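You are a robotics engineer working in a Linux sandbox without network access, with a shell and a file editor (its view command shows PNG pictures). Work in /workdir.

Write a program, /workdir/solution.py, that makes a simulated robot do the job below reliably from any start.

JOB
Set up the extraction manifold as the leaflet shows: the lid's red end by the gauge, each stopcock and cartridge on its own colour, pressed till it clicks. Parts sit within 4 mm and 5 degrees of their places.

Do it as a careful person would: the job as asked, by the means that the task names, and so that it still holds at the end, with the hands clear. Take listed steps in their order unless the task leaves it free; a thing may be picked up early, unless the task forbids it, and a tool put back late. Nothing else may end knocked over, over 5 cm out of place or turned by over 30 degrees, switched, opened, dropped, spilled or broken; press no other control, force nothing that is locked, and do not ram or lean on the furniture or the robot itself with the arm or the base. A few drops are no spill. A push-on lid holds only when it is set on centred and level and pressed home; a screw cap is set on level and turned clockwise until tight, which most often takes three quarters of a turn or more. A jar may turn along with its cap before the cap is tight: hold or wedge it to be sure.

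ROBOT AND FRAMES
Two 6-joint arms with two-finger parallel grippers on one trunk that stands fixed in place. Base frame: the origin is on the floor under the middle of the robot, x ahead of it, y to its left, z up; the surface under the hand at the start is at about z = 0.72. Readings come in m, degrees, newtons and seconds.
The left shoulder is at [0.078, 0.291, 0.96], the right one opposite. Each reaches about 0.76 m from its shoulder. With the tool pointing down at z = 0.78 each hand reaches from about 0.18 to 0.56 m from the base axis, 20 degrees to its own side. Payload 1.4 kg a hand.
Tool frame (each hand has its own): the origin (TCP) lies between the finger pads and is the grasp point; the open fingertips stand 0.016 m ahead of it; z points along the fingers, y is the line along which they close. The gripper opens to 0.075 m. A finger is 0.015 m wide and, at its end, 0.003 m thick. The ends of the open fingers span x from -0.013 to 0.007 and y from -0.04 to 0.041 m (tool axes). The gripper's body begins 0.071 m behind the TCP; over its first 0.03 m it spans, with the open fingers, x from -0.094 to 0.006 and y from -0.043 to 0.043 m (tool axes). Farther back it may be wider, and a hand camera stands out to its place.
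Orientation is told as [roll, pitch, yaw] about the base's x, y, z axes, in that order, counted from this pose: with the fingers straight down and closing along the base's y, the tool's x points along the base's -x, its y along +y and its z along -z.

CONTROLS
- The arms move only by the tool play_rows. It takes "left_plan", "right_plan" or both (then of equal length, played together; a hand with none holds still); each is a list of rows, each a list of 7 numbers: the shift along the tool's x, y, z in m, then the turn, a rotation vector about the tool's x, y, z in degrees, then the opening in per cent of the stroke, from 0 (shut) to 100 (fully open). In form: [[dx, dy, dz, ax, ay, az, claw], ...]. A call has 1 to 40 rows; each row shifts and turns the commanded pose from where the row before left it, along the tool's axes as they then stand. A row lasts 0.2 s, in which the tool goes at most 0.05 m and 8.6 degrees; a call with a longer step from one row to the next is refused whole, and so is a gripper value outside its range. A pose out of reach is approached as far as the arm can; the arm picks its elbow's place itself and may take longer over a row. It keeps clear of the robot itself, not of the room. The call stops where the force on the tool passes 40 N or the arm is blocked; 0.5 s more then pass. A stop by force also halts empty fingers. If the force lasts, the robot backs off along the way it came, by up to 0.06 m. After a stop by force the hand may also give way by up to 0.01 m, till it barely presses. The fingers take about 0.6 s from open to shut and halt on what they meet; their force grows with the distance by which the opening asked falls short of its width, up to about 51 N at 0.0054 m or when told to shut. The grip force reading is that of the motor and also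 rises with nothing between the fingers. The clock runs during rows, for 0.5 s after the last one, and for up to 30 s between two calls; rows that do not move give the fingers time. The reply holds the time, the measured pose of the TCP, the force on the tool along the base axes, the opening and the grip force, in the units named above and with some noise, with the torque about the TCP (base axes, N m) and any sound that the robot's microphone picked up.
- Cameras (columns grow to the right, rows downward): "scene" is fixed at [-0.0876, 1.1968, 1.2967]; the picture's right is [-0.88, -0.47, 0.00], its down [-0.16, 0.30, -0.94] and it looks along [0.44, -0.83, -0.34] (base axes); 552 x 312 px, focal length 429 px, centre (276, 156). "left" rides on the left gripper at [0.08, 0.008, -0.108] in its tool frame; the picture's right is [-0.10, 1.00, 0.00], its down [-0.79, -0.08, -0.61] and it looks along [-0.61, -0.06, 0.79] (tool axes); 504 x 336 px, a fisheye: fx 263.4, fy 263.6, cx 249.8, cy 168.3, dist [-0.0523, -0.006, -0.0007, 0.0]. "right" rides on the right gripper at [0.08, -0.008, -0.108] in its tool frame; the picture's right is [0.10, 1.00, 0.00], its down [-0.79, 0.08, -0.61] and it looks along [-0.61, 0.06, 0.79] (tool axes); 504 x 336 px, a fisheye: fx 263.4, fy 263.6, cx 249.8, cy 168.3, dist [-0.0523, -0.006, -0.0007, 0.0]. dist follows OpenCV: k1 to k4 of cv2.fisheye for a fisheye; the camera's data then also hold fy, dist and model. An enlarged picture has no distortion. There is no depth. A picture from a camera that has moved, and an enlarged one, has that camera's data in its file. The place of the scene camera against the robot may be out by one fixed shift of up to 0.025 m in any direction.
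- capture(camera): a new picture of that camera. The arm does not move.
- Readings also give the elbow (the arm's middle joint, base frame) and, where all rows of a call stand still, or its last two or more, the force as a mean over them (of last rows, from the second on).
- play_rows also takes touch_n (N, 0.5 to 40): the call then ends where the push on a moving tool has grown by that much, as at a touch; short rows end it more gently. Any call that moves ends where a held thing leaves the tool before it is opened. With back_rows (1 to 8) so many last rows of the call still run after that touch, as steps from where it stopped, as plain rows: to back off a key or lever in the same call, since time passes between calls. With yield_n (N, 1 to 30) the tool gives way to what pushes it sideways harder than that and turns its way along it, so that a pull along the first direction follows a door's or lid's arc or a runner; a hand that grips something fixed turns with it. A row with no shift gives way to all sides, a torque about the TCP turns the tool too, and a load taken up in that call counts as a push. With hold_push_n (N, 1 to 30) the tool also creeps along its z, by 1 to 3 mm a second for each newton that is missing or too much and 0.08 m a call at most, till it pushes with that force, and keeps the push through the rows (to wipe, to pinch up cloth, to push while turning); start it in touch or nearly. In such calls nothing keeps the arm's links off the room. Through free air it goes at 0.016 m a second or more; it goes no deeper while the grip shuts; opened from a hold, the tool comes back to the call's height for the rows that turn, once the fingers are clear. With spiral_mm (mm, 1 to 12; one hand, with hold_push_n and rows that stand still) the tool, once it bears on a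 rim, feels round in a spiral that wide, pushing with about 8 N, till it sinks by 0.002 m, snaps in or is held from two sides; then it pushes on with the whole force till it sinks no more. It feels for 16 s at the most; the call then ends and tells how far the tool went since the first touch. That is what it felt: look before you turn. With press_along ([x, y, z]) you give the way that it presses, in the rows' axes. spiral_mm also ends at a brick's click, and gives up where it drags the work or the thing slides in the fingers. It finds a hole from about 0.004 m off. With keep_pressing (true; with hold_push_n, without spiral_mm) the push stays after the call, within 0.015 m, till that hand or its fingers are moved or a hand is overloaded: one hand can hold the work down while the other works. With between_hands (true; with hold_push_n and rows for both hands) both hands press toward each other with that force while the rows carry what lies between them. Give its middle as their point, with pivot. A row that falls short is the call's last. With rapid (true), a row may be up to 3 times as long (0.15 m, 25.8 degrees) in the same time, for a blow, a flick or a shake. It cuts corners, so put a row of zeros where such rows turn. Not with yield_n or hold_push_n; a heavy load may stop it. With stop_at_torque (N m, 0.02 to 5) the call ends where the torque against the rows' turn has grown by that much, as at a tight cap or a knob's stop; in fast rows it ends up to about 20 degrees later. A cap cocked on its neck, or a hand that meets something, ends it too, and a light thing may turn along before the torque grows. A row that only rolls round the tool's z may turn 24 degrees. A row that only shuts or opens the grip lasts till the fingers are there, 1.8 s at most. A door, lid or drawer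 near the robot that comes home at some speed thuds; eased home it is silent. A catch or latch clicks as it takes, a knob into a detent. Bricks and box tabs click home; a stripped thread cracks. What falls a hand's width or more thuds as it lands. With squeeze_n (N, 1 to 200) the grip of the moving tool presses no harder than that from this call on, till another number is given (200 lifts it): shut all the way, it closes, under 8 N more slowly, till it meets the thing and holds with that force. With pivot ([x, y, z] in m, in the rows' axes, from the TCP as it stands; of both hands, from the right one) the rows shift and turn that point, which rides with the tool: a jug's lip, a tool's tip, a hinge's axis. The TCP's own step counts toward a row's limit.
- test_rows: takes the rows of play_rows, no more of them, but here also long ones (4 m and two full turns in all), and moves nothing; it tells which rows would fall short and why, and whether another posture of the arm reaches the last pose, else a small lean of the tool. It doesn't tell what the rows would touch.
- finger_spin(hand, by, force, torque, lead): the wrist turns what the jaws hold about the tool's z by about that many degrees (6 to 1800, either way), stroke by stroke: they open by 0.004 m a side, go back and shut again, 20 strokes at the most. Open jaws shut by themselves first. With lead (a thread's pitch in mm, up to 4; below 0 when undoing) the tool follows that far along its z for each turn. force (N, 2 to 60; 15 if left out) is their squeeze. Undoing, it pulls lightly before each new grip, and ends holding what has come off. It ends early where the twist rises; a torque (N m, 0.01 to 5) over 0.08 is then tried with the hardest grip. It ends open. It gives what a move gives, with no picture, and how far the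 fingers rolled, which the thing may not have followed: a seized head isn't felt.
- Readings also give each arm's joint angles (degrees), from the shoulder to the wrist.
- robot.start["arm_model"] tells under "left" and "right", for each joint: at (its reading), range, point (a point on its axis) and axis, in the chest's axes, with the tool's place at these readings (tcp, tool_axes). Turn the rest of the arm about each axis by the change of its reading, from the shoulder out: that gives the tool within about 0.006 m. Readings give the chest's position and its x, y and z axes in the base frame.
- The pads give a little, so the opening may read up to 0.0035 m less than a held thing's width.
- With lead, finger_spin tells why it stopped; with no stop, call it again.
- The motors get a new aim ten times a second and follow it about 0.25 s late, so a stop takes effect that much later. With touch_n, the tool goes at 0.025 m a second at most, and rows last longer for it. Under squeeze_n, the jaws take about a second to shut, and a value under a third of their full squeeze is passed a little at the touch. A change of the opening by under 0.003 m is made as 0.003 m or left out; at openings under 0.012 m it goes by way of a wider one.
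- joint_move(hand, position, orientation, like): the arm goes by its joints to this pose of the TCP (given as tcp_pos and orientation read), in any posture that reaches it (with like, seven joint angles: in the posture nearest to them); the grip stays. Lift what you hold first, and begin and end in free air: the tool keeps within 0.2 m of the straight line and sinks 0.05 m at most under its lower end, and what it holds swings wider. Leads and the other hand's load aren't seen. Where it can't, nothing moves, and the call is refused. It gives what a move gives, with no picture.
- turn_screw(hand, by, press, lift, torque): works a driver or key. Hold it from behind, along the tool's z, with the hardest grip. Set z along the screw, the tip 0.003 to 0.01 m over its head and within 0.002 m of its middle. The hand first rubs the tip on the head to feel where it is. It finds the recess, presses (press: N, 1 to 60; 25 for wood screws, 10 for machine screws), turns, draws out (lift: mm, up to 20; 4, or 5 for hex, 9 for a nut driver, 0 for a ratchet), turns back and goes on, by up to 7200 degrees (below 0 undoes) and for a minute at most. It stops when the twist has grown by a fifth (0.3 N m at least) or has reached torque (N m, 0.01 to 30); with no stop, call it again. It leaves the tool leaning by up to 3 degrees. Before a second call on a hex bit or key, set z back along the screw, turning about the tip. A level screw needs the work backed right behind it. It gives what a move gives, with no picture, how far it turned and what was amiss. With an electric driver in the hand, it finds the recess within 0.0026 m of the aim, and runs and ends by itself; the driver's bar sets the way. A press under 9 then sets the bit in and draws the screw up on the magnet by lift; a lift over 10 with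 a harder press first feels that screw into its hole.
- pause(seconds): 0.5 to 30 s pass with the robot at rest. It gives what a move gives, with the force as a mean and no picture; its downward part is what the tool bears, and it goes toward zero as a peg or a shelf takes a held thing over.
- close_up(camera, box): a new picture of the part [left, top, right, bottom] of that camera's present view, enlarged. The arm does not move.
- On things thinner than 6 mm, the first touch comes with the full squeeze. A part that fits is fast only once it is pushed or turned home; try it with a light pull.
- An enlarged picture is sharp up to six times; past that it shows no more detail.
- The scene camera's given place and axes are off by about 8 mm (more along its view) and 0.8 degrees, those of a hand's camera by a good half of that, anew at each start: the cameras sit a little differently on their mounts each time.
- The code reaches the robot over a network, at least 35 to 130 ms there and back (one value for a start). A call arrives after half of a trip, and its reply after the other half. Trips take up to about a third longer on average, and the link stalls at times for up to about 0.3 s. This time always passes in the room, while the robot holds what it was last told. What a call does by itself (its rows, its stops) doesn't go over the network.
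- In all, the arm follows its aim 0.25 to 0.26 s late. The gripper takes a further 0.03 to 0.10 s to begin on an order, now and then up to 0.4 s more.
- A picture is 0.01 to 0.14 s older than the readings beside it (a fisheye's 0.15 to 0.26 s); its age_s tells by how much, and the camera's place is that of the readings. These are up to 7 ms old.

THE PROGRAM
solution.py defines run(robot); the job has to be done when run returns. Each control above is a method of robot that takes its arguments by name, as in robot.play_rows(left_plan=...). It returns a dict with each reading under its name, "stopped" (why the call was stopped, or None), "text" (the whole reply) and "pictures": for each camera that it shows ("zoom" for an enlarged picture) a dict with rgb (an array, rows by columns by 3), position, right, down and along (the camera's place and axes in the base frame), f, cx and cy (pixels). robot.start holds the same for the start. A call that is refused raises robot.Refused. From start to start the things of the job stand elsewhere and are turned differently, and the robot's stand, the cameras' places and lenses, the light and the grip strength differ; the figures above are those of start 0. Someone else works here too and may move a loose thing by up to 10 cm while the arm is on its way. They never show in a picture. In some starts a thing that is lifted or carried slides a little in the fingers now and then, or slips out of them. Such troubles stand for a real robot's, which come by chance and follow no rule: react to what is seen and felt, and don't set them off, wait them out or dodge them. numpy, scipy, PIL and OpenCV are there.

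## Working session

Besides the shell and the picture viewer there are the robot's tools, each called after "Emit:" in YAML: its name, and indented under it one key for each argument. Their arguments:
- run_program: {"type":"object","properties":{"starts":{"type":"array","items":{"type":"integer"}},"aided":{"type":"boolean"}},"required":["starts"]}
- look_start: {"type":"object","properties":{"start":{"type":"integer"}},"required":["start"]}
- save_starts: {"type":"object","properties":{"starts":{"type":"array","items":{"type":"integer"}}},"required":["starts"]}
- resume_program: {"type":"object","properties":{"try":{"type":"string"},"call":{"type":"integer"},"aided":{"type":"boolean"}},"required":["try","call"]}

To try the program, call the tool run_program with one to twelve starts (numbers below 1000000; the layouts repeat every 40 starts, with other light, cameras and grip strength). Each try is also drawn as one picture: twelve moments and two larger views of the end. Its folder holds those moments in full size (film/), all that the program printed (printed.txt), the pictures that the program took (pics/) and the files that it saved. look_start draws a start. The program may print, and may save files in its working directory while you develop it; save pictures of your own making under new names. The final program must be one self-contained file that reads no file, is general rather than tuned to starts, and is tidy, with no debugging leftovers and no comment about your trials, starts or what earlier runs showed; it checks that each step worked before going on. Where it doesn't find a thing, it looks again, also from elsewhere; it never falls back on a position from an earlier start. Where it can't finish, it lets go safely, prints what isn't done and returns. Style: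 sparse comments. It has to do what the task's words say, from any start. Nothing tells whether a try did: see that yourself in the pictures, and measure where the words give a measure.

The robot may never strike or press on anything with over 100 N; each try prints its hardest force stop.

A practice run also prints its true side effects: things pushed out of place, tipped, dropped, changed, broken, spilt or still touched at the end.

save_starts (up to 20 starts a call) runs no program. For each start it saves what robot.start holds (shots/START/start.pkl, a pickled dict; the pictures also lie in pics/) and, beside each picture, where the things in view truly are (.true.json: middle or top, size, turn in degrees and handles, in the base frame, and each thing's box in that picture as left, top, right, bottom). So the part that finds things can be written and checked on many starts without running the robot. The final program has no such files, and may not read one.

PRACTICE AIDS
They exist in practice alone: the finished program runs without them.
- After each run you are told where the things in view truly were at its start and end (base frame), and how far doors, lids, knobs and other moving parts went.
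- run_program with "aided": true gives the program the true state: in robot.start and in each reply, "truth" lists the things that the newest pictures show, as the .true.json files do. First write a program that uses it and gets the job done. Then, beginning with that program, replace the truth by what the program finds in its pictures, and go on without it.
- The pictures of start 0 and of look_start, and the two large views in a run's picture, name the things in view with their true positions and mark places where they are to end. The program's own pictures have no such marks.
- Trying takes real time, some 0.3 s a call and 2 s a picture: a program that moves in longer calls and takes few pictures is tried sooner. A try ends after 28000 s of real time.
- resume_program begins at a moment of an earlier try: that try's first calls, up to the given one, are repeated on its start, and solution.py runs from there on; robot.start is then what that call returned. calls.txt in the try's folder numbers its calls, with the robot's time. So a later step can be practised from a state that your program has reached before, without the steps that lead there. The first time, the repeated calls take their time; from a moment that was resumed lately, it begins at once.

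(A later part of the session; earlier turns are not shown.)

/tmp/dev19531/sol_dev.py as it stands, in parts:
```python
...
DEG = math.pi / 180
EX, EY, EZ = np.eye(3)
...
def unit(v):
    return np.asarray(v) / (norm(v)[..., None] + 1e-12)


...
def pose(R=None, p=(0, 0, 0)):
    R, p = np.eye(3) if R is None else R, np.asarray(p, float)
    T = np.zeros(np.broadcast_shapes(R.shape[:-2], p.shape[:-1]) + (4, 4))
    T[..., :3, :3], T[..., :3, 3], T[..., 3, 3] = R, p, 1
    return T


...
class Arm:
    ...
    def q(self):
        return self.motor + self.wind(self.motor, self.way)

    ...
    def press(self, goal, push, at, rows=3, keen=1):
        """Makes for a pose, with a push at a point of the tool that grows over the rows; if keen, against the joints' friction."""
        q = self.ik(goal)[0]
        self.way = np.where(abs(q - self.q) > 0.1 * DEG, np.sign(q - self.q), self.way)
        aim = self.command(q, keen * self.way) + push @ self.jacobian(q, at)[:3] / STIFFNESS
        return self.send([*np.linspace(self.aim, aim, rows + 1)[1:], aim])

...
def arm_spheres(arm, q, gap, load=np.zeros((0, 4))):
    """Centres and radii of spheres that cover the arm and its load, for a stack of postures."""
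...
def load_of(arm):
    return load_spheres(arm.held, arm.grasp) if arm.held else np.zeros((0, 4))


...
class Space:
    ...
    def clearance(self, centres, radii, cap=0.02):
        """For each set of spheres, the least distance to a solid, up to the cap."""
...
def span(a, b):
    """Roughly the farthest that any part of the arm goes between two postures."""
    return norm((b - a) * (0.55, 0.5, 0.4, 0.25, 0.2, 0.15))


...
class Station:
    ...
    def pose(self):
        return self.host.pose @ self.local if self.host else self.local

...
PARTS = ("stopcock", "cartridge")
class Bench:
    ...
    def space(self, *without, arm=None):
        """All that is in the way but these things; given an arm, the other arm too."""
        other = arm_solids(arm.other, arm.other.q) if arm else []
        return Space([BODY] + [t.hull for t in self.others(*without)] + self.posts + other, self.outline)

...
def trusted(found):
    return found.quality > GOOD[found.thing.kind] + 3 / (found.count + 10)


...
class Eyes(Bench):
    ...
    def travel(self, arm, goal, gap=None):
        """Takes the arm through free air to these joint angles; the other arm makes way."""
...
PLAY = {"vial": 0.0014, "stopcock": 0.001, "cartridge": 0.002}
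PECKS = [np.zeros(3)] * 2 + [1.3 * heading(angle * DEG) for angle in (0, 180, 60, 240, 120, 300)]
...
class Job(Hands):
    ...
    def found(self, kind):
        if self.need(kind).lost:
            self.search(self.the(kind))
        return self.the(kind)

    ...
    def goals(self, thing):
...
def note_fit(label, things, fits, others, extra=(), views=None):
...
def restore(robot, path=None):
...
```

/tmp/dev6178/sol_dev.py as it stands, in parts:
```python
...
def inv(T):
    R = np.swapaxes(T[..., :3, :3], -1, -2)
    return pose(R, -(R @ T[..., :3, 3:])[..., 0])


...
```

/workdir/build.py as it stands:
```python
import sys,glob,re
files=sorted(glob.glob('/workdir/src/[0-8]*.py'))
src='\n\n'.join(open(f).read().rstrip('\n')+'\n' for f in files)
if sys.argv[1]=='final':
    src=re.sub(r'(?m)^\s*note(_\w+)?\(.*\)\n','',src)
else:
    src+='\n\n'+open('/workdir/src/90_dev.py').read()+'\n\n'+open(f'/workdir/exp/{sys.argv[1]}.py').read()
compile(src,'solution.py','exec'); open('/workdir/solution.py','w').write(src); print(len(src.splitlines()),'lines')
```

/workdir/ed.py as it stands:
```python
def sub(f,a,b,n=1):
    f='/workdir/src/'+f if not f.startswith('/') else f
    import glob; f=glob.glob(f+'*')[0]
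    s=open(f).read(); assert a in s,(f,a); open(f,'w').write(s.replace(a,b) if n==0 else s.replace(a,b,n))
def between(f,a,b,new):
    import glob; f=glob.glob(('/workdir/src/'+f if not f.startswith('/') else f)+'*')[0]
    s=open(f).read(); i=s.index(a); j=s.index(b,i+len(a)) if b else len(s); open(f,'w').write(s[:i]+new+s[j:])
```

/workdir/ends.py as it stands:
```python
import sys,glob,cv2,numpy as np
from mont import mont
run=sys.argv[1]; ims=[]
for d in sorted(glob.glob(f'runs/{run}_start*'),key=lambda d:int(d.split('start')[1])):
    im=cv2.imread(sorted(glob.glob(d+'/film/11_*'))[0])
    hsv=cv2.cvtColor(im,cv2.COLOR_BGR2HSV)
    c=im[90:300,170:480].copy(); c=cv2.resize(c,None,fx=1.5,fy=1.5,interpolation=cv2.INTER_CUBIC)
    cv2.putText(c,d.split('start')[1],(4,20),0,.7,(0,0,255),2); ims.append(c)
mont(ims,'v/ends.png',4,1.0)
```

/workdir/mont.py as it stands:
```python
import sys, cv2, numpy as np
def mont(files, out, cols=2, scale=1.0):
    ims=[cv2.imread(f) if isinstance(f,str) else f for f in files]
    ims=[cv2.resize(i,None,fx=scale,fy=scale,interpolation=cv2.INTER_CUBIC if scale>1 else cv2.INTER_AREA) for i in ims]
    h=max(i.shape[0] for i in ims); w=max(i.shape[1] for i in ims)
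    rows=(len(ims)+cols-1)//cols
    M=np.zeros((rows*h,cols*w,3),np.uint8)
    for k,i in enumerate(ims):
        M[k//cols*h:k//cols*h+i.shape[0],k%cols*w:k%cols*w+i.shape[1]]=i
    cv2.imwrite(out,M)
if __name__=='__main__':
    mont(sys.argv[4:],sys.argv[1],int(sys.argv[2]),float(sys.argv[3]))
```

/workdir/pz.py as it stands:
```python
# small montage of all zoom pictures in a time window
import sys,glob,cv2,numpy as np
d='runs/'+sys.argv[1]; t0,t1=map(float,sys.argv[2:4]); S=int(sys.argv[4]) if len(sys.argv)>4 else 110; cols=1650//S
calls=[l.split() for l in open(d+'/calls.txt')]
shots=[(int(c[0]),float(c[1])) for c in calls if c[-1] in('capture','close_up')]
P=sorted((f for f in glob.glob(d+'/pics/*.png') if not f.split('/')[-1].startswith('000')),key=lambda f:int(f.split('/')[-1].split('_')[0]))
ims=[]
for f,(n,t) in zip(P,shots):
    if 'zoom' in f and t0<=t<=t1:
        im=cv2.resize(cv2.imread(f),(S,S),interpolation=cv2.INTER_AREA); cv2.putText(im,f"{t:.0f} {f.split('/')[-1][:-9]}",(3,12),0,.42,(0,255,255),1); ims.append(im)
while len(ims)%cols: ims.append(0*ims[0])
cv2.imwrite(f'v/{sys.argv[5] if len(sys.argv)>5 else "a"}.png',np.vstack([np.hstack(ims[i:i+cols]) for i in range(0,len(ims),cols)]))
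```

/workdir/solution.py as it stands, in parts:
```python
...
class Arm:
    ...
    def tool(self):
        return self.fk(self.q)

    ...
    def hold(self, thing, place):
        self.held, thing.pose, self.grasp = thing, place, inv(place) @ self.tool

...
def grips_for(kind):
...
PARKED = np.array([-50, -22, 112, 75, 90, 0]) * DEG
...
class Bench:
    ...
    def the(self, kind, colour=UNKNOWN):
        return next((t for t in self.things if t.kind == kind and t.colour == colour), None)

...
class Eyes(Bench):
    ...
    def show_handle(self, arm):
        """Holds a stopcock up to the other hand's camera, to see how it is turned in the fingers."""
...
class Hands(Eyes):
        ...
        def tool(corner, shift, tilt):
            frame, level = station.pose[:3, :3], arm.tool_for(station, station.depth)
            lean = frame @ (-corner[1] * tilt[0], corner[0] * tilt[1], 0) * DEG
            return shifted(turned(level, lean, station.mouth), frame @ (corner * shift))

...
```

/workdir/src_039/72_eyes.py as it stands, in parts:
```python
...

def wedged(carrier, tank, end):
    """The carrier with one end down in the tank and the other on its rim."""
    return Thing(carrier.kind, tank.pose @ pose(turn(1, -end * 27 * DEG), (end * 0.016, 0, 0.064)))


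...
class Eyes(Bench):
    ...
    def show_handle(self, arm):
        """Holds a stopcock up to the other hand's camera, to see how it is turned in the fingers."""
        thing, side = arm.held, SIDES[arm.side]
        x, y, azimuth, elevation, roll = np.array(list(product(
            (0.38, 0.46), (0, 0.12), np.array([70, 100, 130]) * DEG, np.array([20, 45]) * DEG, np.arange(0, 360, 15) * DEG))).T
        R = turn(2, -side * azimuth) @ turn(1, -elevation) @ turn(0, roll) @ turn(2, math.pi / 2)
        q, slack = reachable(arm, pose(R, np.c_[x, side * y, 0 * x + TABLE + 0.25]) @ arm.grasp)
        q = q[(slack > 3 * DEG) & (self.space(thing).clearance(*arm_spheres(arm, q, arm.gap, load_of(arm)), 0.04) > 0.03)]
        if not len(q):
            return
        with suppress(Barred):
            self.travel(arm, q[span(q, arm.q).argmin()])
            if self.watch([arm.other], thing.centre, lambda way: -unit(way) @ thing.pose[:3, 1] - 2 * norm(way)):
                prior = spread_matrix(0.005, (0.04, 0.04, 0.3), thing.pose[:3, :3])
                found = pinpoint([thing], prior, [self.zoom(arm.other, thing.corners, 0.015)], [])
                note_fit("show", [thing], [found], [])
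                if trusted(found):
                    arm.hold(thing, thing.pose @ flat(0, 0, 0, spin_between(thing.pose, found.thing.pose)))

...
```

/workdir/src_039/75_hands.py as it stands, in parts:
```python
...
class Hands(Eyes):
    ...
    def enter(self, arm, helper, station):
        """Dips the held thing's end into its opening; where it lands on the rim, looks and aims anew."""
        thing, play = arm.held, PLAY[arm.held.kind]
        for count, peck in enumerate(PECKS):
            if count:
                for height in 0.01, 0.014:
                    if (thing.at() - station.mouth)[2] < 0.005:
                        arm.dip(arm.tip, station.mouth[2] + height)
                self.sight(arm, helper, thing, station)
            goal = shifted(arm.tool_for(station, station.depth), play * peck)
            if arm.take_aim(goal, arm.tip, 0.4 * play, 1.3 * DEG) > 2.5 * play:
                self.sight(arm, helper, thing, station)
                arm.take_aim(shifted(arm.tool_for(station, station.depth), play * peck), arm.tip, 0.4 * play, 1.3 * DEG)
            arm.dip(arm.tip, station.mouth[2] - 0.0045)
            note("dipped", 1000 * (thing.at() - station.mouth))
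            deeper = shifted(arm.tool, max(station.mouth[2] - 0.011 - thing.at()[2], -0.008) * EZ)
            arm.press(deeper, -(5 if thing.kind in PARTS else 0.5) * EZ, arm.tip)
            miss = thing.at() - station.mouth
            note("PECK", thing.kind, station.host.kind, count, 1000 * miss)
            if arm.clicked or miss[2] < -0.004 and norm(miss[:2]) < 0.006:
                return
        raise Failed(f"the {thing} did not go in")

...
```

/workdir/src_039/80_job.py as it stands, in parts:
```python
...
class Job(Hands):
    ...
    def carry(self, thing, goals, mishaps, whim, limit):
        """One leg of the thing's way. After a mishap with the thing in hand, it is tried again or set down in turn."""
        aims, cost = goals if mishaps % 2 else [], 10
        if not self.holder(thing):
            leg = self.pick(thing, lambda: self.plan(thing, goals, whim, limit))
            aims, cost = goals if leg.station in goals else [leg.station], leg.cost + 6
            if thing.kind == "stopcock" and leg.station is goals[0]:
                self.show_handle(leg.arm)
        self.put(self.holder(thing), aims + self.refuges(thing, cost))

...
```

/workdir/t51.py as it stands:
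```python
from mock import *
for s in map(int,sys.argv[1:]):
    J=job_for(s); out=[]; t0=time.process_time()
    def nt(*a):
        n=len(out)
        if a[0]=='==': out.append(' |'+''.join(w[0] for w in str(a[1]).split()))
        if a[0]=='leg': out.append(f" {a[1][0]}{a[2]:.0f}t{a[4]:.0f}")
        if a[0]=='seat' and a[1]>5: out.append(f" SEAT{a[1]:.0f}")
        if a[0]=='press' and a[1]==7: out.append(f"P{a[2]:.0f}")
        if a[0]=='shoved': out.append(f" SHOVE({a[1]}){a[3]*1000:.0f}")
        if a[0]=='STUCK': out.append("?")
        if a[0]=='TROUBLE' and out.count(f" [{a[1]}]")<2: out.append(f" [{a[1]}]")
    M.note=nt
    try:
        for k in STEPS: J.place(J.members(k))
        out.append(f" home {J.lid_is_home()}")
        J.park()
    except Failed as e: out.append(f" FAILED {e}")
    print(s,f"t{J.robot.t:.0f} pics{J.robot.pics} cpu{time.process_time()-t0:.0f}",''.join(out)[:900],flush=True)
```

```bash
cd /workdir && cat > e147.py <<'E'
from ed import *
sub('75', '''        thing, play = arm.held, PLAY[arm.held.kind]
        for count, peck in enumerate(PECKS):''', '''        thing, play = arm.held, PLAY[arm.held.kind]
        # A stopcock that is set down in its port for a new grip must not click yet.
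        push = 0.5 if thing.kind == "vial" else 2 if station.host.kind == "lid" and not station.clicks else 5
        for count, peck in enumerate(PECKS):''')
sub('75', '''arm.press(deeper, -(5 if thing.kind in PARTS else 0.5) * EZ, arm.tip)''', '''arm.press(deeper, -push * EZ, arm.tip)''')
sub('72', '''def wedged(carrier''', '''def faces(stopcock, arm):
    """Whether the stopcock's handle points toward this hand's camera."""
    return unit(stopcock.centre - (arm.tool @ arm.mount)[:3, 3]) @ stopcock.pose[:3, 1] > 0.45


def wedged(carrier''')
sub('72', '''            (0.38, 0.46), (0, 0.12), np.array([70, 100, 130]) * DEG, np.array([20, 45]) * DEG, np.arange(0, 360, 15) * DEG))).T
''', '''            (0.38, 0.46), (0, 0.12), np.arange(40, 161, 30) * DEG, np.arange(-5, 71, 25) * DEG, np.arange(0, 360, 15) * DEG))).T
''')
sub('72', '''        q = q[(slack > 3 * DEG) & (self.space(thing).clearance(*arm_spheres(arm, q, arm.gap, load_of(arm)), 0.04) > 0.03)]
        if not len(q):
            return
        with suppress(Barred):
            self.travel(arm, q[span(q, arm.q).argmin()])
''', '''        free = (slack > 3 * DEG) & (self.space(thing).clearance(*arm_spheres(arm, q, arm.gap, load_of(arm)), 0.04) > 0.03)
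        if not free.any():
            return
        awkward = (abs(azimuth - 100 * DEG) > 45 * DEG) * 1.0 + (abs(elevation - 32 * DEG) > 25 * DEG)
        with suppress(Barred):
            self.travel(arm, q[np.where(free, span(q, arm.q) + 3 * awkward, np.inf).argmin()])
''')
sub('72', '''                note_fit("show", [thing], [found], [])
                if trusted(found):''', '''                note_fit("show", [thing], [found], [])
                if trusted(found) and faces(found.thing, arm.other):''')
sub('80', '''and leg.station is goals[0]:''', '''and leg.station is goals[0] and not faces(thing, leg.arm):''')
E
PYTHONPATH=/workdir python3 e147.py && diff -r src src_039; python3 build.py final && python3 lint.py; time python3 t51.py 1 2>&1 | tail -5
```

```text
diff -r src/72_eyes.py src_039/72_eyes.py
45,49d44
< def faces(stopcock, arm):
<     """Whether the stopcock's handle points toward this hand's camera."""
<     return unit(stopcock.centre - (arm.tool @ arm.mount)[:3, 3]) @ stopcock.pose[:3, 1] > 0.45
< 
< 
240c235
<             (0.38, 0.46), (0, 0.12), np.arange(40, 161, 30) * DEG, np.arange(-5, 71, 25) * DEG, np.arange(0, 360, 15) * DEG))).T
---
>             (0.38, 0.46), (0, 0.12), np.array([70, 100, 130]) * DEG, np.array([20, 45]) * DEG, np.arange(0, 360, 15) * DEG))).T
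243,244c238,239
<         free = (slack > 3 * DEG) & (self.space(thing).clearance(*arm_spheres(arm, q, arm.gap, load_of(arm)), 0.04) > 0.03)
<         if not free.any():
---
>         q = q[(slack > 3 * DEG) & (self.space(thing).clearance(*arm_spheres(arm, q, arm.gap, load_of(arm)), 0.04) > 0.03)]
>         if not len(q):
246d240
<         awkward = (abs(azimuth - 100 * DEG) > 45 * DEG) * 1.0 + (abs(elevation - 32 * DEG) > 25 * DEG)
248c242
<             self.travel(arm, q[np.where(free, span(q, arm.q) + 3 * awkward, np.inf).argmin()])
---
>             self.travel(arm, q[span(q, arm.q).argmin()])
253c247
<                 if trusted(found) and faces(found.thing, arm.other):
---
>                 if trusted(found):
diff -r src/75_hands.py src_039/75_hands.py
168,169d167
<         # A stopcock that is set down in its port for a new grip must not click yet.
<         push = 0.5 if thing.kind == "vial" else 2 if station.host.kind == "lid" and not station.clicks else 5
183c181
<             arm.press(deeper, -push * EZ, arm.tip)
---
>             arm.press(deeper, -(5 if thing.kind in PARTS else 0.5) * EZ, arm.tip)
diff -r src/80_job.py src_039/80_job.py
80c80
<             if thing.kind == "stopcock" and leg.station is goals[0] and not faces(thing, leg.arm):
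---
>             if thing.kind == "stopcock" and leg.station is goals[0]:
3044 lines
unused def run
attrs never read set()
longest line 134 over 140: 0
['"""Takes note that hereabouts the tool is off by this much."""', 'trials = np.tile(leaders, (count // 6, 1)) + shrink * DRAWS[:count]', 'changes = motion(trials @ spread.T, group[0].centre)', 'score = sum(o.agreement(changes, blur) for o in outlines) / (sum(map(len, outlines)) + 30) - 0.004 * norm(trials) ** 2', 'leaders = trials[np.argsort(-score)[:6]]', '"""Takes note of parts that have come to lie beside this one."""', 'print("The manifold is set up." if home else "All parts are on, but the lid is not seen to lie level in the tank.")', 'print(f"Stopped ({trouble}). Steps not done: {\', \'.join(steps)}.")']
1 t1053 pics169 cpu38  |c l3t10 |v l0t-0 |v l0t-0 |v l0t-0 |v l0t15 |v l0t15 |v l0t30 |l? |l? |l? SHOVE(lid)80 r6t50 l0t-0 |rs r8t90 l0t30 |os l10t-180 r5t90 l0t30 |ys r5t70 l0t30 |gs l5t70 l0t30 |bs l5t70 l0t30 |ps r5t70 l0t30 |rc l3t-50 |oc l5t-60 |yc r16t120 l6t-60 |gc r6t70 |bc l3t-60 |pc l1t-42 home True
real	0m38.194s
user	0m37.882s
sys	0m0.136s
```

```bash
cd /workdir && cat > e148.py <<'E'
from ed import *
sub('72', '''(abs(azimuth - 100 * DEG) > 45 * DEG) * 1.0 + (abs(elevation - 32 * DEG) > 25 * DEG)''', '''(abs(azimuth - 100 * DEG) > 45 * DEG) | (abs(elevation - 32 * DEG) > 25 * DEG)''')
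E
PYTHONPATH=/workdir python3 e148.py && python3 build.py final && python3 lint.py | head -3 && cp solution.py final_040.py && cp -r src src_040 && cat > t153.py <<'E'
from dev import *
cps=sorted(glob.glob('runs/034_start60/cp_*.pkl'),key=lambda f:float(f.split('cp_')[1][:-4]))
job=restore(None,cps[8])
for a in job.arms: a.motor=PARKED.copy(); a.gap=.013
thing=job.the('stopcock',0); G=grips_for('stopcock'); arm=job.arms[0]
def travel(a,q,gap=None): a.motor=q; print('travel',q/DEG)
job.travel=travel; job.watch=lambda *a:None
for g,f in (20,3),(40,20),(60,36):
    arm.hold(thing,arm.tool@inv(G.spins[f]@G.pose[g])); t=time.time(); job.show_handle(arm); print(faces(thing,arm),faces(thing,arm.other),time.time()-t)
E
python3 t153.py
```

```text
3044 lines
unused def run
attrs never read set()
longest line 134 over 140: 0
travel [ -0.42   5.43 119.78  33.51  29.38  25.56]
True True 0.05651497840881348
travel [  42.81    7.48  111.11   36.19  113.72 -110.39]
False False 0.0404820442199707
travel [ 44.34   6.06 127.22 -29.4   99.11 -28.21]
False False 0.0490572452545166
```

Emit:
run_program:
  starts: [98,99,100,103,104,105,106,107,110,111,125,126]

```text
start 98: the program ran to its end; ended at 1583 s after 948 calls; force stops 0; side effects: none; picture: runs/040_start98/film.png
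truly, at the start (base frame, m): vacuum tank middle [0.453, 0.259, 0.779], turned 13.0 degrees; vial carrier middle [0.559, 0.584, 0.753], turned -80.0 degrees; collection vial middle [0.377, 0.648, 0.773], turned -68.0 degrees; collection vial middle [0.392, 0.611, 0.773], turned -68.0 degrees; collection vial middle [0.408, 0.574, 0.773], turned -68.0 degrees; collection vial middle [0.423, 0.537, 0.773], turned -68.0 degrees; collection vial middle [0.438, 0.5, 0.773], turned -68.0 degrees; collection vial middle [0.453, 0.463, 0.773], turned -68.0 degrees; manifold lid middle [0.687, -0.018, 0.736], turned -116.0 degrees; red stopcock middle [0.322, -0.019, 0.726], turned 39.0 degrees; orange stopcock middle [0.315, 0.13, 0.728], turned 177.0 degrees; yellow stopcock middle [0.302, -0.103, 0.728], turned 179.0 degrees; green stopcock middle [0.298, 0.036, 0.728], turned -173.0 degrees; blue stopcock middle [0.365, 0.035, 0.749], turned -90.0 degrees; purple stopcock middle [0.391, -0.212, 0.726], turned 162.0 degrees; red cartridge middle [0.522, -0.006, 0.728], turned 9.0 degrees
truly, at the end (base frame, m): vacuum tank middle [0.453, 0.259, 0.779], turned 13.0 degrees; vial carrier middle [0.459, 0.271, 0.762], turned -166.0 degrees; collection vial middle [0.373, 0.249, 0.78], turned -129.0 degrees; collection vial middle [0.544, 0.291, 0.78], turned -107.0 degrees; collection vial middle [0.51, 0.283, 0.78], turned -106.0 degrees; collection vial middle [0.476, 0.274, 0.78], turned -106.0 degrees; collection vial middle [0.441, 0.266, 0.78], turned -144.0 degrees; collection vial middle [0.409, 0.258, 0.78], turned -114.0 degrees; manifold lid middle [0.46, 0.273, 0.846], turned 13.0 degrees; red stopcock middle [0.376, 0.25, 0.874], turned 13.0 degrees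; orange stopcock middle [0.41, 0.258, 0.874], turned 13.0 degrees; yellow stopcock middle [0.444, 0.266, 0.874], turned 14.0 degrees; green stopcock middle [0.478, 0.275, 0.874], turned 14.0 degrees; blue stopcock middle [0.512, 0.283, 0.874], turned 12.0 degrees; purple stopcock middle [0.546, 0.291, 0.874], turned 14.0 degrees; red cartridge middle [0.375, 0.253, 0.922], turned -175.0 degrees
The manifold is set up.

start 99: the program ran to its end; ended at 1779 s after 1059 calls; force stops 0; side effects: none; picture: runs/040_start99/film.png
truly, at the start (base frame, m): vacuum tank middle [0.56, 0.138, 0.779], turned 76.0 degrees; vial carrier middle [0.541, 0.433, 0.753], turned 87.0 degrees; collection vial middle [0.394, 0.379, 0.773], turned -103.0 degrees; collection vial middle [0.386, 0.34, 0.773], turned -103.0 degrees; collection vial middle [0.377, 0.301, 0.773], turned -103.0 degrees; collection vial middle [0.368, 0.262, 0.773], turned -103.0 degrees; collection vial middle [0.359, 0.223, 0.773], turned -103.0 degrees; collection vial middle [0.351, 0.184, 0.773], turned -103.0 degrees; manifold lid middle [0.585, -0.192, 0.736], turned -86.0 degrees; red stopcock middle [0.313, -0.198, 0.728], turned -164.0 degrees; orange stopcock middle [0.39, 0.111, 0.728], turned 150.0 degrees; yellow stopcock middle [0.411, -0.354, 0.728], turned 133.0 degrees; green stopcock middle [0.36, -0.077, 0.726], turned 5.0 degrees; blue stopcock middle [0.295, 0.012, 0.728], turned -161.0 degrees; purple stopcock middle [0.396, -0.139, 0.749], turned -84.0 degrees; red cartridge middle [0.481, -0.124, 0.763], turned -88.0 degrees
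truly, at the end (base frame, m): vacuum tank middle [0.56, 0.138, 0.779], turned 76.0 degrees; vial carrier middle [0.55, 0.152, 0.762], turned 76.0 degrees; collection vial middle [0.528, 0.068, 0.78], turned -149.0 degrees; collection vial middle [0.572, 0.236, 0.78], turned -119.0 degrees; collection vial middle [0.564, 0.203, 0.78], turned -119.0 degrees; collection vial middle [0.555, 0.169, 0.78], turned -112.0 degrees; collection vial middle [0.546, 0.135, 0.78], turned -113.0 degrees; collection vial middle [0.537, 0.101, 0.78], turned -105.0 degrees; manifold lid middle [0.551, 0.15, 0.846], turned 76.0 degrees; red stopcock middle [0.532, 0.064, 0.874], turned 76.0 degrees; orange stopcock middle [0.541, 0.098, 0.874], turned 79.0 degrees; yellow stopcock middle [0.55, 0.132, 0.874], turned 77.0 degrees; green stopcock middle [0.558, 0.166, 0.874], turned 77.0 degrees; blue stopcock middle [0.567, 0.2, 0.874], turned 77.0 degrees; purple stopcock middle [0.576, 0.234, 0.874], turned 76.0 degrees; red cartridge middle [0.529, 0.065, 0.922], turned 159.0 degrees
The manifold is set up.

start 100: the program ran to its end; ended at 1623 s after 986 calls; force stops 0; side effects: none; picture: runs/040_start100/film.png
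truly, at the start (base frame, m): vacuum tank middle [0.523, 0.148, 0.779], turned 150.0 degrees; vial carrier middle [0.617, 0.445, 0.753], turned -85.0 degrees; collection vial middle [0.472, 0.502, 0.773], turned -88.0 degrees; collection vial middle [0.473, 0.462, 0.773], turned -88.0 degrees; collection vial middle [0.475, 0.422, 0.773], turned -88.0 degrees; collection vial middle [0.476, 0.382, 0.773], turned -88.0 degrees; collection vial middle [0.478, 0.342, 0.773], turned -88.0 degrees; collection vial middle [0.48, 0.302, 0.773], turned -88.0 degrees; manifold lid middle [0.622, -0.226, 0.736], turned 89.0 degrees; red stopcock middle [0.338, -0.195, 0.728], turned -165.0 degrees; orange stopcock middle [0.352, -0.06, 0.726], turned 8.0 degrees; yellow stopcock middle [0.399, -0.278, 0.726], turned -164.0 degrees; green stopcock middle [0.415, -0.105, 0.749], turned -90.0 degrees; blue stopcock middle [0.415, -0.065, 0.749], turned -90.0 degrees; purple stopcock middle [0.38, -0.217, 0.726], turned 166.0 degrees; red cartridge middle [0.466, -0.078, 0.728], turned -169.0 degrees
truly, at the end (base frame, m): vacuum tank middle [0.523, 0.148, 0.779], turned 150.0 degrees; vial carrier middle [0.508, 0.146, 0.762], turned 150.0 degrees; collection vial middle [0.583, 0.101, 0.78], turned -151.0 degrees; collection vial middle [0.554, 0.119, 0.78], turned -136.0 degrees; collection vial middle [0.524, 0.137, 0.78], turned -120.0 degrees; collection vial middle [0.493, 0.155, 0.78], turned -113.0 degrees; collection vial middle [0.432, 0.19, 0.78], turned -113.0 degrees; collection vial middle [0.463, 0.173, 0.78], turned -105.0 degrees; manifold lid middle [0.509, 0.143, 0.846], turned 149.0 degrees; red stopcock middle [0.586, 0.101, 0.874], turned 152.0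 degrees; orange stopcock middle [0.556, 0.119, 0.874], turned 149.0 degrees; yellow stopcock middle [0.526, 0.137, 0.874], turned 150.0 degrees; green stopcock middle [0.496, 0.154, 0.874], turned 149.0 degrees; blue stopcock middle [0.465, 0.172, 0.874], turned 149.0 degrees; purple stopcock middle [0.435, 0.19, 0.874], turned 148.0 degrees; red cartridge middle [0.584, 0.098, 0.922], turned -126.0 degrees
The manifold is set up.

start 103: the program ran to its end; ended at 2025 s after 1239 calls; force stops 0; side effects: none; picture: runs/040_start103/film.png
truly, at the start (base frame, m): vacuum tank middle [0.406, 0.21, 0.779], turned 14.0 degrees; vial carrier middle [0.544, 0.458, 0.753], turned 95.0 degrees; collection vial middle [0.376, 0.615, 0.773], turned -79.0 degrees; collection vial middle [0.384, 0.576, 0.773], turned -79.0 degrees; collection vial middle [0.392, 0.536, 0.773], turned -79.0 degrees; collection vial middle [0.399, 0.497, 0.773], turned -79.0 degrees; collection vial middle [0.407, 0.458, 0.773], turned -79.0 degrees; collection vial middle [0.415, 0.419, 0.773], turned -79.0 degrees; manifold lid middle [0.632, -0.081, 0.736], turned -111.0 degrees; red stopcock middle [0.315, -0.095, 0.749], turned -90.0 degrees; orange stopcock middle [0.269, 0.019, 0.726], turned 149.0 degrees; yellow stopcock middle [0.254, -0.218, 0.728], turned -94.0 degrees; green stopcock middle [0.274, -0.088, 0.728], turned 168.0 degrees; blue stopcock middle [0.38, 0.035, 0.726], turned 41.0 degrees; purple stopcock middle [0.285, -0.132, 0.726], turned -12.0 degrees; red cartridge middle [0.57, -0.018, 0.729], turned 63.0 degrees
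truly, at the end (base frame, m): vacuum tank middle [0.406, 0.21, 0.779], turned 14.0 degrees; vial carrier middle [0.411, 0.223, 0.762], turned -167.0 degrees; collection vial middle [0.325, 0.205, 0.78], turned -124.0 degrees; collection vial middle [0.393, 0.22, 0.78], turned -130.0 degrees; collection vial middle [0.359, 0.212, 0.78], turned -114.0 degrees; collection vial middle [0.496, 0.243, 0.78], turned -115.0 degrees; collection vial middle [0.428, 0.227, 0.78], turned -115.0 degrees; collection vial middle [0.462, 0.234, 0.78], turned -55.0 degrees; manifold lid middle [0.413, 0.222, 0.846], turned 14.0 degrees; red stopcock middle [0.329, 0.199, 0.874], turned 14.0 degrees; orange stopcock middle [0.363, 0.207, 0.874], turned 14.0 degrees; yellow stopcock middle [0.397, 0.216, 0.874], turned 14.0 degrees; green stopcock middle [0.431, 0.224, 0.874], turned 14.0 degrees; blue stopcock middle [0.465, 0.232, 0.874], turned 12.0 degrees; purple stopcock middle [0.499, 0.24, 0.874], turned 13.0 degrees; red cartridge middle [0.328, 0.202, 0.922], turned -106.0 degrees
The manifold is set up.

start 104: the program ran to its end; ended at 1527 s after 988 calls; force stops 0; side effects: none; picture: runs/040_start104/film.png
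truly, at the start (base frame, m): vacuum tank middle [0.507, 0.095, 0.779], turned -90.0 degrees; vial carrier middle [0.58, 0.413, 0.753], turned -84.0 degrees; collection vial middle [0.412, 0.501, 0.773], turned -102.0 degrees; collection vial middle [0.404, 0.462, 0.773], turned -102.0 degrees; collection vial middle [0.396, 0.423, 0.773], turned -102.0 degrees; collection vial middle [0.388, 0.383, 0.773], turned -102.0 degrees; collection vial middle [0.38, 0.344, 0.773], turned -102.0 degrees; collection vial middle [0.372, 0.305, 0.773], turned -102.0 degrees; manifold lid middle [0.668, -0.186, 0.736], turned -99.0 degrees; red stopcock middle [0.331, -0.194, 0.726], turned -172.0 degrees; orange stopcock middle [0.361, 0.102, 0.728], turned 96.0 degrees; yellow stopcock middle [0.362, -0.343, 0.728], turned -121.0 degrees; green stopcock middle [0.309, -0.113, 0.728], turned 6.0 degrees; blue stopcock middle [0.365, -0.115, 0.749], turned -90.0 degrees; purple stopcock middle [0.283, -0.182, 0.726], turned 60.0 degrees; red cartridge middle [0.483, -0.064, 0.729], turned 134.0 degrees
truly, at the end (base frame, m): vacuum tank middle [0.507, 0.095, 0.779], turned -90.0 degrees; vial carrier middle [0.516, 0.087, 0.762], turned -90.0 degrees; collection vial middle [0.517, 0.035, 0.78], turned -157.0 degrees; collection vial middle [0.516, 0.175, 0.78], turned -142.0 degrees; collection vial middle [0.517, 0.14, 0.78], turned -145.0 degrees; collection vial middle [0.516, 0.104, 0.78], turned -135.0 degrees; collection vial middle [0.517, 0.07, 0.78], turned -142.0 degrees; collection vial middle [0.517, -0.001, 0.78], turned -134.0 degrees; manifold lid middle [0.517, 0.084, 0.846], turned -90.0 degrees; red stopcock middle [0.515, 0.172, 0.874], turned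 -91.0 degrees; orange stopcock middle [0.514, 0.137, 0.874], turned -88.0 degrees; yellow stopcock middle [0.514, 0.102, 0.874], turned -90.0 degrees; green stopcock middle [0.514, 0.067, 0.874], turned -91.0 degrees; blue stopcock middle [0.514, 0.032, 0.874], turned -90.0 degrees; purple stopcock middle [0.514, -0.003, 0.874], turned -95.0 degrees; red cartridge middle [0.517, 0.171, 0.922], turned 92.0 degrees
The manifold is set up.

start 105: the program ran to its end; ended at 2251 s after 1470 calls; force stops 0; side effects: none; picture: runs/040_start105/film.png
truly, at the start (base frame, m): vacuum tank middle [0.59, 0.114, 0.779], turned -94.0 degrees; vial carrier middle [0.557, 0.406, 0.753], turned -77.0 degrees; collection vial middle [0.362, 0.4, 0.773], turned -81.0 degrees; collection vial middle [0.368, 0.361, 0.773], turned -81.0 degrees; collection vial middle [0.375, 0.321, 0.773], turned -81.0 degrees; collection vial middle [0.382, 0.282, 0.773], turned -81.0 degrees; collection vial middle [0.388, 0.242, 0.773], turned -81.0 degrees; collection vial middle [0.395, 0.203, 0.773], turned -81.0 degrees; manifold lid middle [0.704, -0.279, 0.736], turned -93.0 degrees; red stopcock middle [0.341, -0.199, 0.726], turned 49.0 degrees; orange stopcock middle [0.436, -0.059, 0.728], turned -35.0 degrees; yellow stopcock middle [0.415, -0.325, 0.749], turned -90.0 degrees; green stopcock middle [0.334, -0.088, 0.728], turned 179.0 degrees; blue stopcock middle [0.341, -0.155, 0.726], turned 135.0 degrees; purple stopcock middle [0.346, -0.278, 0.726], turned 176.0 degrees; red cartridge middle [0.476, -0.167, 0.729], turned 74.0 degrees
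truly, at the end (base frame, m): vacuum tank middle [0.59, 0.114, 0.779], turned -94.0 degrees; vial carrier middle [0.6, 0.102, 0.762], turned -93.0 degrees; collection vial middle [0.596, 0.016, 0.78], turned -117.0 degrees; collection vial middle [0.606, 0.189, 0.78], turned -101.0 degrees; collection vial middle [0.604, 0.155, 0.78], turned -102.0 degrees; collection vial middle [0.601, 0.12, 0.78], turned -102.0 degrees; collection vial middle [0.599, 0.084, 0.78], turned -94.0 degrees; collection vial middle [0.598, 0.049, 0.78], turned -94.0 degrees; manifold lid middle [0.6, 0.104, 0.846], turned -94.0 degrees; red stopcock middle [0.604, 0.191, 0.874], turned -95.0 degrees; orange stopcock middle [0.601, 0.156, 0.874], turned -94.0 degrees; yellow stopcock middle [0.598, 0.121, 0.874], turned -95.0 degrees; green stopcock middle [0.596, 0.086, 0.874], turned -91.0 degrees; blue stopcock middle [0.593, 0.051, 0.874], turned -94.0 degrees; purple stopcock middle [0.59, 0.017, 0.874], turned -94.0 degrees; red cartridge middle [0.607, 0.191, 0.922], turned -150.0 degrees
The manifold is set up.

start 106: the program ran to its end; ended at 1389 s after 863 calls; force stops 0; side effects: none; picture: runs/040_start106/film.png
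truly, at the start (base frame, m): vacuum tank middle [0.462, 0.214, 0.779], turned -10.0 degrees; vial carrier middle [0.557, 0.53, 0.753], turned 115.0 degrees; collection vial middle [0.427, 0.557, 0.773], turned -116.0 degrees; collection vial middle [0.41, 0.521, 0.773], turned -116.0 degrees; collection vial middle [0.392, 0.485, 0.773], turned -116.0 degrees; collection vial middle [0.375, 0.449, 0.773], turned -116.0 degrees; collection vial middle [0.358, 0.413, 0.773], turned -116.0 degrees; collection vial middle [0.34, 0.377, 0.773], turned -116.0 degrees; manifold lid middle [0.658, -0.03, 0.736], turned -31.0 degrees; red stopcock middle [0.298, 0.013, 0.728], turned -2.0 degrees; orange stopcock middle [0.411, 0.06, 0.726], turned -15.0 degrees; yellow stopcock middle [0.413, -0.205, 0.728], turned -92.0 degrees; green stopcock middle [0.365, -0.005, 0.749], turned -90.0 degrees; blue stopcock middle [0.305, 0.075, 0.728], turned 164.0 degrees; purple stopcock middle [0.406, -0.087, 0.728], turned -154.0 degrees; red cartridge middle [0.463, 0.015, 0.763], turned -90.0 degrees
truly, at the end (base frame, m): vacuum tank middle [0.462, 0.214, 0.779], turned -10.0 degrees; vial carrier middle [0.473, 0.224, 0.762], turned 171.0 degrees; collection vial middle [0.559, 0.21, 0.78], turned -159.0 degrees; collection vial middle [0.386, 0.237, 0.78], turned -152.0 degrees; collection vial middle [0.42, 0.232, 0.78], turned -152.0 degrees; collection vial middle [0.455, 0.226, 0.78], turned -144.0 degrees; collection vial middle [0.489, 0.222, 0.78], turned -144.0 degrees; collection vial middle [0.524, 0.216, 0.78], turned -136.0 degrees; manifold lid middle [0.475, 0.224, 0.846], turned -10.0 degrees; red stopcock middle [0.388, 0.236, 0.874], turned -9.0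 degrees; orange stopcock middle [0.423, 0.23, 0.874], turned -9.0 degrees; yellow stopcock middle [0.457, 0.224, 0.874], turned -9.0 degrees; green stopcock middle [0.492, 0.218, 0.874], turned -11.0 degrees; blue stopcock middle [0.526, 0.212, 0.874], turned -9.0 degrees; purple stopcock middle [0.561, 0.206, 0.874], turned -13.0 degrees; red cartridge middle [0.389, 0.239, 0.922], turned -57.0 degrees
The manifold is set up.

start 107: the program ran to its end; ended at 1460 s after 974 calls; force stops 0; side effects: none; picture: runs/040_start107/film.png
truly, at the start (base frame, m): vacuum tank middle [0.508, 0.25, 0.779], turned 180.0 degrees; vial carrier middle [0.535, 0.483, 0.753], turned -105.0 degrees; collection vial middle [0.417, 0.64, 0.773], turned -102.0 degrees; collection vial middle [0.409, 0.601, 0.773], turned -102.0 degrees; collection vial middle [0.401, 0.561, 0.773], turned -102.0 degrees; collection vial middle [0.393, 0.522, 0.773], turned -102.0 degrees; collection vial middle [0.385, 0.483, 0.773], turned -102.0 degrees; collection vial middle [0.377, 0.444, 0.773], turned -102.0 degrees; manifold lid middle [0.65, -0.028, 0.736], turned -130.0 degrees; red stopcock middle [0.414, -0.059, 0.728], turned 6.0 degrees; orange stopcock middle [0.342, 0.123, 0.728], turned 48.0 degrees; yellow stopcock middle [0.387, -0.186, 0.728], turned 73.0 degrees; green stopcock middle [0.413, 0.011, 0.728], turned 29.0 degrees; blue stopcock middle [0.298, 0.048, 0.728], turned -26.0 degrees; purple stopcock middle [0.313, -0.042, 0.726], turned 174.0 degrees; red cartridge middle [0.469, 0.008, 0.763], turned -89.0 degrees
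truly, at the end (base frame, m): vacuum tank middle [0.508, 0.25, 0.779], turned 180.0 degrees; vial carrier middle [0.497, 0.24, 0.762], turned 179.0 degrees; collection vial middle [0.584, 0.239, 0.78], turned -150.0 degrees; collection vial middle [0.548, 0.24, 0.78], turned -150.0 degrees; collection vial middle [0.513, 0.24, 0.78], turned -151.0 degrees; collection vial middle [0.479, 0.241, 0.78], turned -150.0 degrees; collection vial middle [0.443, 0.24, 0.78], turned -133.0 degrees; collection vial middle [0.408, 0.242, 0.78], turned -136.0 degrees; manifold lid middle [0.498, 0.239, 0.846], turned 180.0 degrees; red stopcock middle [0.585, 0.241, 0.874], turned 179.0 degrees; orange stopcock middle [0.55, 0.241, 0.874], turned -179.0 degrees; yellow stopcock middle [0.515, 0.241, 0.874], turned 179.0 degrees; green stopcock middle [0.48, 0.241, 0.874], turned 179.0 degrees; blue stopcock middle [0.445, 0.241, 0.874], turned -180.0 degrees; purple stopcock middle [0.41, 0.241, 0.874], turned 179.0 degrees; red cartridge middle [0.585, 0.239, 0.922], turned -39.0 degrees
The manifold is set up.

start 110: the program ran to its end; ended at 1760 s after 1103 calls; force stops 0; side effects: none; picture: runs/040_start110/film.png
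truly, at the start (base frame, m): vacuum tank middle [0.546, 0.122, 0.779], turned -97.0 degrees; vial carrier middle [0.47, 0.398, 0.753], turned 80.0 degrees; collection vial middle [0.331, 0.421, 0.773], turned -87.0 degrees; collection vial middle [0.333, 0.381, 0.773], turned -87.0 degrees; collection vial middle [0.336, 0.341, 0.773], turned -87.0 degrees; collection vial middle [0.338, 0.301, 0.773], turned -87.0 degrees; collection vial middle [0.34, 0.261, 0.773], turned -87.0 degrees; collection vial middle [0.342, 0.221, 0.773], turned -87.0 degrees; manifold lid middle [0.621, -0.182, 0.736], turned -82.0 degrees; red stopcock middle [0.406, -0.249, 0.726], turned -157.0 degrees; orange stopcock middle [0.375, -0.027, 0.728], turned 92.0 degrees; yellow stopcock middle [0.328, -0.378, 0.728], turned -164.0 degrees; green stopcock middle [0.283, -0.183, 0.728], turned -46.0 degrees; blue stopcock middle [0.315, -0.016, 0.726], turned -27.0 degrees; purple stopcock middle [0.299, -0.249, 0.726], turned -73.0 degrees; red cartridge middle [0.478, -0.126, 0.763], turned -91.0 degrees
truly, at the end (base frame, m): vacuum tank middle [0.546, 0.123, 0.779], turned -97.0 degrees; vial carrier middle [0.554, 0.112, 0.762], turned -97.0 degrees; collection vial middle [0.544, 0.025, 0.78], turned -150.0 degrees; collection vial middle [0.548, 0.06, 0.78], turned -134.0 degrees; collection vial middle [0.561, 0.164, 0.78], turned -119.0 degrees; collection vial middle [0.553, 0.095, 0.78], turned -111.0 degrees; collection vial middle [0.557, 0.129, 0.78], turned -105.0 degrees; collection vial middle [0.565, 0.199, 0.78], turned -75.0 degrees; manifold lid middle [0.556, 0.112, 0.846], turned -97.0 degrees; red stopcock middle [0.565, 0.199, 0.874], turned -98.0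 degrees; orange stopcock middle [0.56, 0.163, 0.874], turned -66.0 degrees; yellow stopcock middle [0.556, 0.13, 0.874], turned -97.0 degrees; green stopcock middle [0.551, 0.095, 0.874], turned -96.0 degrees; blue stopcock middle [0.547, 0.06, 0.874], turned -98.0 degrees; purple stopcock middle [0.542, 0.025, 0.874], turned -95.0 degrees; red cartridge middle [0.567, 0.199, 0.922], turned 167.0 degrees
The manifold is set up.

start 111: the program ran to its end; ended at 1490 s after 925 calls; force stops 0; side effects: none; picture: runs/040_start111/film.png
truly, at the start (base frame, m): vacuum tank middle [0.472, 0.24, 0.779], turned 168.0 degrees; vial carrier middle [0.588, 0.559, 0.753], turned -106.0 degrees; collection vial middle [0.406, 0.616, 0.773], turned -108.0 degrees; collection vial middle [0.394, 0.578, 0.773], turned -108.0 degrees; collection vial middle [0.382, 0.54, 0.773], turned -108.0 degrees; collection vial middle [0.37, 0.502, 0.773], turned -108.0 degrees; collection vial middle [0.357, 0.463, 0.773], turned -108.0 degrees; collection vial middle [0.345, 0.425, 0.773], turned -108.0 degrees; manifold lid middle [0.695, 0.016, 0.736], turned -92.0 degrees; red stopcock middle [0.312, -0.11, 0.728], turned 35.0 degrees; orange stopcock middle [0.351, 0.115, 0.728], turned -160.0 degrees; yellow stopcock middle [0.358, -0.197, 0.727], turned 154.0 degrees; green stopcock middle [0.308, 0.065, 0.728], turned 179.0 degrees; blue stopcock middle [0.38, 0.008, 0.749], turned -94.0 degrees; purple stopcock middle [0.326, -0.013, 0.726], turned 25.0 degrees; red cartridge middle [0.436, -0.046, 0.728], turned -9.0 degrees
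truly, at the end (base frame, m): vacuum tank middle [0.472, 0.24, 0.779], turned 168.0 degrees; vial carrier middle [0.459, 0.231, 0.762], turned 169.0 degrees; collection vial middle [0.544, 0.214, 0.78], turned -161.0 degrees; collection vial middle [0.51, 0.222, 0.78], turned -161.0 degrees; collection vial middle [0.475, 0.229, 0.78], turned -154.0 degrees; collection vial middle [0.441, 0.234, 0.78], turned -154.0 degrees; collection vial middle [0.406, 0.241, 0.78], turned -147.0 degrees; collection vial middle [0.373, 0.247, 0.78], turned -147.0 degrees; manifold lid middle [0.459, 0.233, 0.846], turned 168.0 degrees; red stopcock middle [0.546, 0.217, 0.874], turned 168.0 degrees; orange stopcock middle [0.511, 0.225, 0.874], turned 168.0 degrees; yellow stopcock middle [0.477, 0.232, 0.874], turned 170.0 degrees; green stopcock middle [0.443, 0.239, 0.874], turned 155.0 degrees; blue stopcock middle [0.409, 0.246, 0.874], turned 168.0 degrees; purple stopcock middle [0.374, 0.253, 0.874], turned 168.0 degrees; red cartridge middle [0.545, 0.215, 0.922], turned -82.0 degrees
The manifold is set up.

start 125: the program ran to its end; ended at 1548 s after 1028 calls; force stops 0; side effects: none; picture: runs/040_start125/film.png
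truly, at the start (base frame, m): vacuum tank middle [0.471, 0.17, 0.779], turned -10.0 degrees; vial carrier middle [0.605, 0.506, 0.753], turned -78.0 degrees; collection vial middle [0.48, 0.491, 0.773], turned -108.0 degrees; collection vial middle [0.467, 0.453, 0.773], turned -108.0 degrees; collection vial middle [0.455, 0.415, 0.773], turned -108.0 degrees; collection vial middle [0.442, 0.377, 0.773], turned -108.0 degrees; collection vial middle [0.43, 0.338, 0.773], turned -108.0 degrees; collection vial middle [0.418, 0.3, 0.773], turned -108.0 degrees; manifold lid middle [0.62, -0.193, 0.736], turned -71.0 degrees; red stopcock middle [0.326, -0.148, 0.726], turned -16.0 degrees; orange stopcock middle [0.335, 0.048, 0.728], turned 92.0 degrees; yellow stopcock middle [0.459, -0.316, 0.728], turned 2.0 degrees; green stopcock middle [0.365, -0.105, 0.749], turned -90.0 degrees; blue stopcock middle [0.295, -0.03, 0.728], turned -148.0 degrees; purple stopcock middle [0.261, -0.192, 0.726], turned 108.0 degrees; red cartridge middle [0.418, -0.087, 0.729], turned -93.0 degrees
truly, at the end (base frame, m): vacuum tank middle [0.471, 0.17, 0.779], turned -10.0 degrees; vial carrier middle [0.48, 0.178, 0.762], turned 170.0 degrees; collection vial middle [0.566, 0.162, 0.78], turned -152.0 degrees; collection vial middle [0.497, 0.174, 0.78], turned -144.0 degrees; collection vial middle [0.531, 0.168, 0.78], turned -137.0 degrees; collection vial middle [0.462, 0.18, 0.78], turned -137.0 degrees; collection vial middle [0.428, 0.187, 0.78], turned -130.0 degrees; collection vial middle [0.394, 0.194, 0.78], turned -123.0 degrees; manifold lid middle [0.482, 0.18, 0.846], turned -9.0 degrees; red stopcock middle [0.396, 0.191, 0.874], turned -9.0 degrees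; orange stopcock middle [0.43, 0.186, 0.874], turned -9.0 degrees; yellow stopcock middle [0.465, 0.18, 0.874], turned -9.0 degrees; green stopcock middle [0.499, 0.174, 0.874], turned -9.0 degrees; blue stopcock middle [0.534, 0.168, 0.874], turned -10.0 degrees; purple stopcock middle [0.568, 0.163, 0.874], turned -11.0 degrees; red cartridge middle [0.396, 0.194, 0.922], turned -107.0 degrees
The manifold is set up.

start 126: the program ran to its end; ended at 1631 s after 985 calls; force stops 0; side effects: none; picture: runs/040_start126/film.png
truly, at the start (base frame, m): vacuum tank middle [0.562, 0.094, 0.779], turned 91.0 degrees; vial carrier middle [0.586, 0.396, 0.753], turned 97.0 degrees; collection vial middle [0.395, 0.442, 0.773], turned -78.0 degrees; collection vial middle [0.404, 0.403, 0.773], turned -78.0 degrees; collection vial middle [0.412, 0.364, 0.773], turned -78.0 degrees; collection vial middle [0.421, 0.325, 0.773], turned -78.0 degrees; collection vial middle [0.429, 0.286, 0.773], turned -78.0 degrees; collection vial middle [0.437, 0.246, 0.773], turned -78.0 degrees; manifold lid middle [0.659, -0.206, 0.736], turned -99.0 degrees; red stopcock middle [0.356, -0.187, 0.728], turned -43.0 degrees; orange stopcock middle [0.367, 0.038, 0.726], turned -68.0 degrees; yellow stopcock middle [0.356, -0.311, 0.728], turned 110.0 degrees; green stopcock middle [0.415, -0.155, 0.749], turned -90.0 degrees; blue stopcock middle [0.415, -0.115, 0.749], turned -90.0 degrees; purple stopcock middle [0.405, -0.303, 0.726], turned 86.0 degrees; red cartridge middle [0.52, -0.12, 0.763], turned -87.0 degrees
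truly, at the end (base frame, m): vacuum tank middle [0.562, 0.094, 0.779], turned 91.0 degrees; vial carrier middle [0.551, 0.106, 0.762], turned 90.0 degrees; collection vial middle [0.551, 0.089, 0.78], turned -128.0 degrees; collection vial middle [0.55, 0.194, 0.78], turned -105.0 degrees; collection vial middle [0.551, 0.159, 0.78], turned -105.0 degrees; collection vial middle [0.551, 0.124, 0.78], turned -105.0 degrees; collection vial middle [0.552, 0.053, 0.78], turned -105.0 degrees; collection vial middle [0.551, 0.018, 0.78], turned -96.0 degrees; manifold lid middle [0.55, 0.104, 0.846], turned 91.0 degrees; red stopcock middle [0.553, 0.017, 0.874], turned 90.0 degrees; orange stopcock middle [0.553, 0.052, 0.874], turned 91.0 degrees; yellow stopcock middle [0.553, 0.087, 0.874], turned 89.0 degrees; green stopcock middle [0.552, 0.122, 0.874], turned 90.0 degrees; blue stopcock middle [0.552, 0.156, 0.874], turned 87.0 degrees; purple stopcock middle [0.551, 0.192, 0.874], turned 91.0 degrees; red cartridge middle [0.55, 0.017, 0.922], turned 5.0 degrees
The manifold is set up.
```

```bash
cd /workdir && cmp solution.py final_040.py && echo same && python3 ends.py 040; python3 pz.py 040_start110 500 1000 110 a; python3 pz.py 040_start111 650 1000 110 b
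```

```text
same
```

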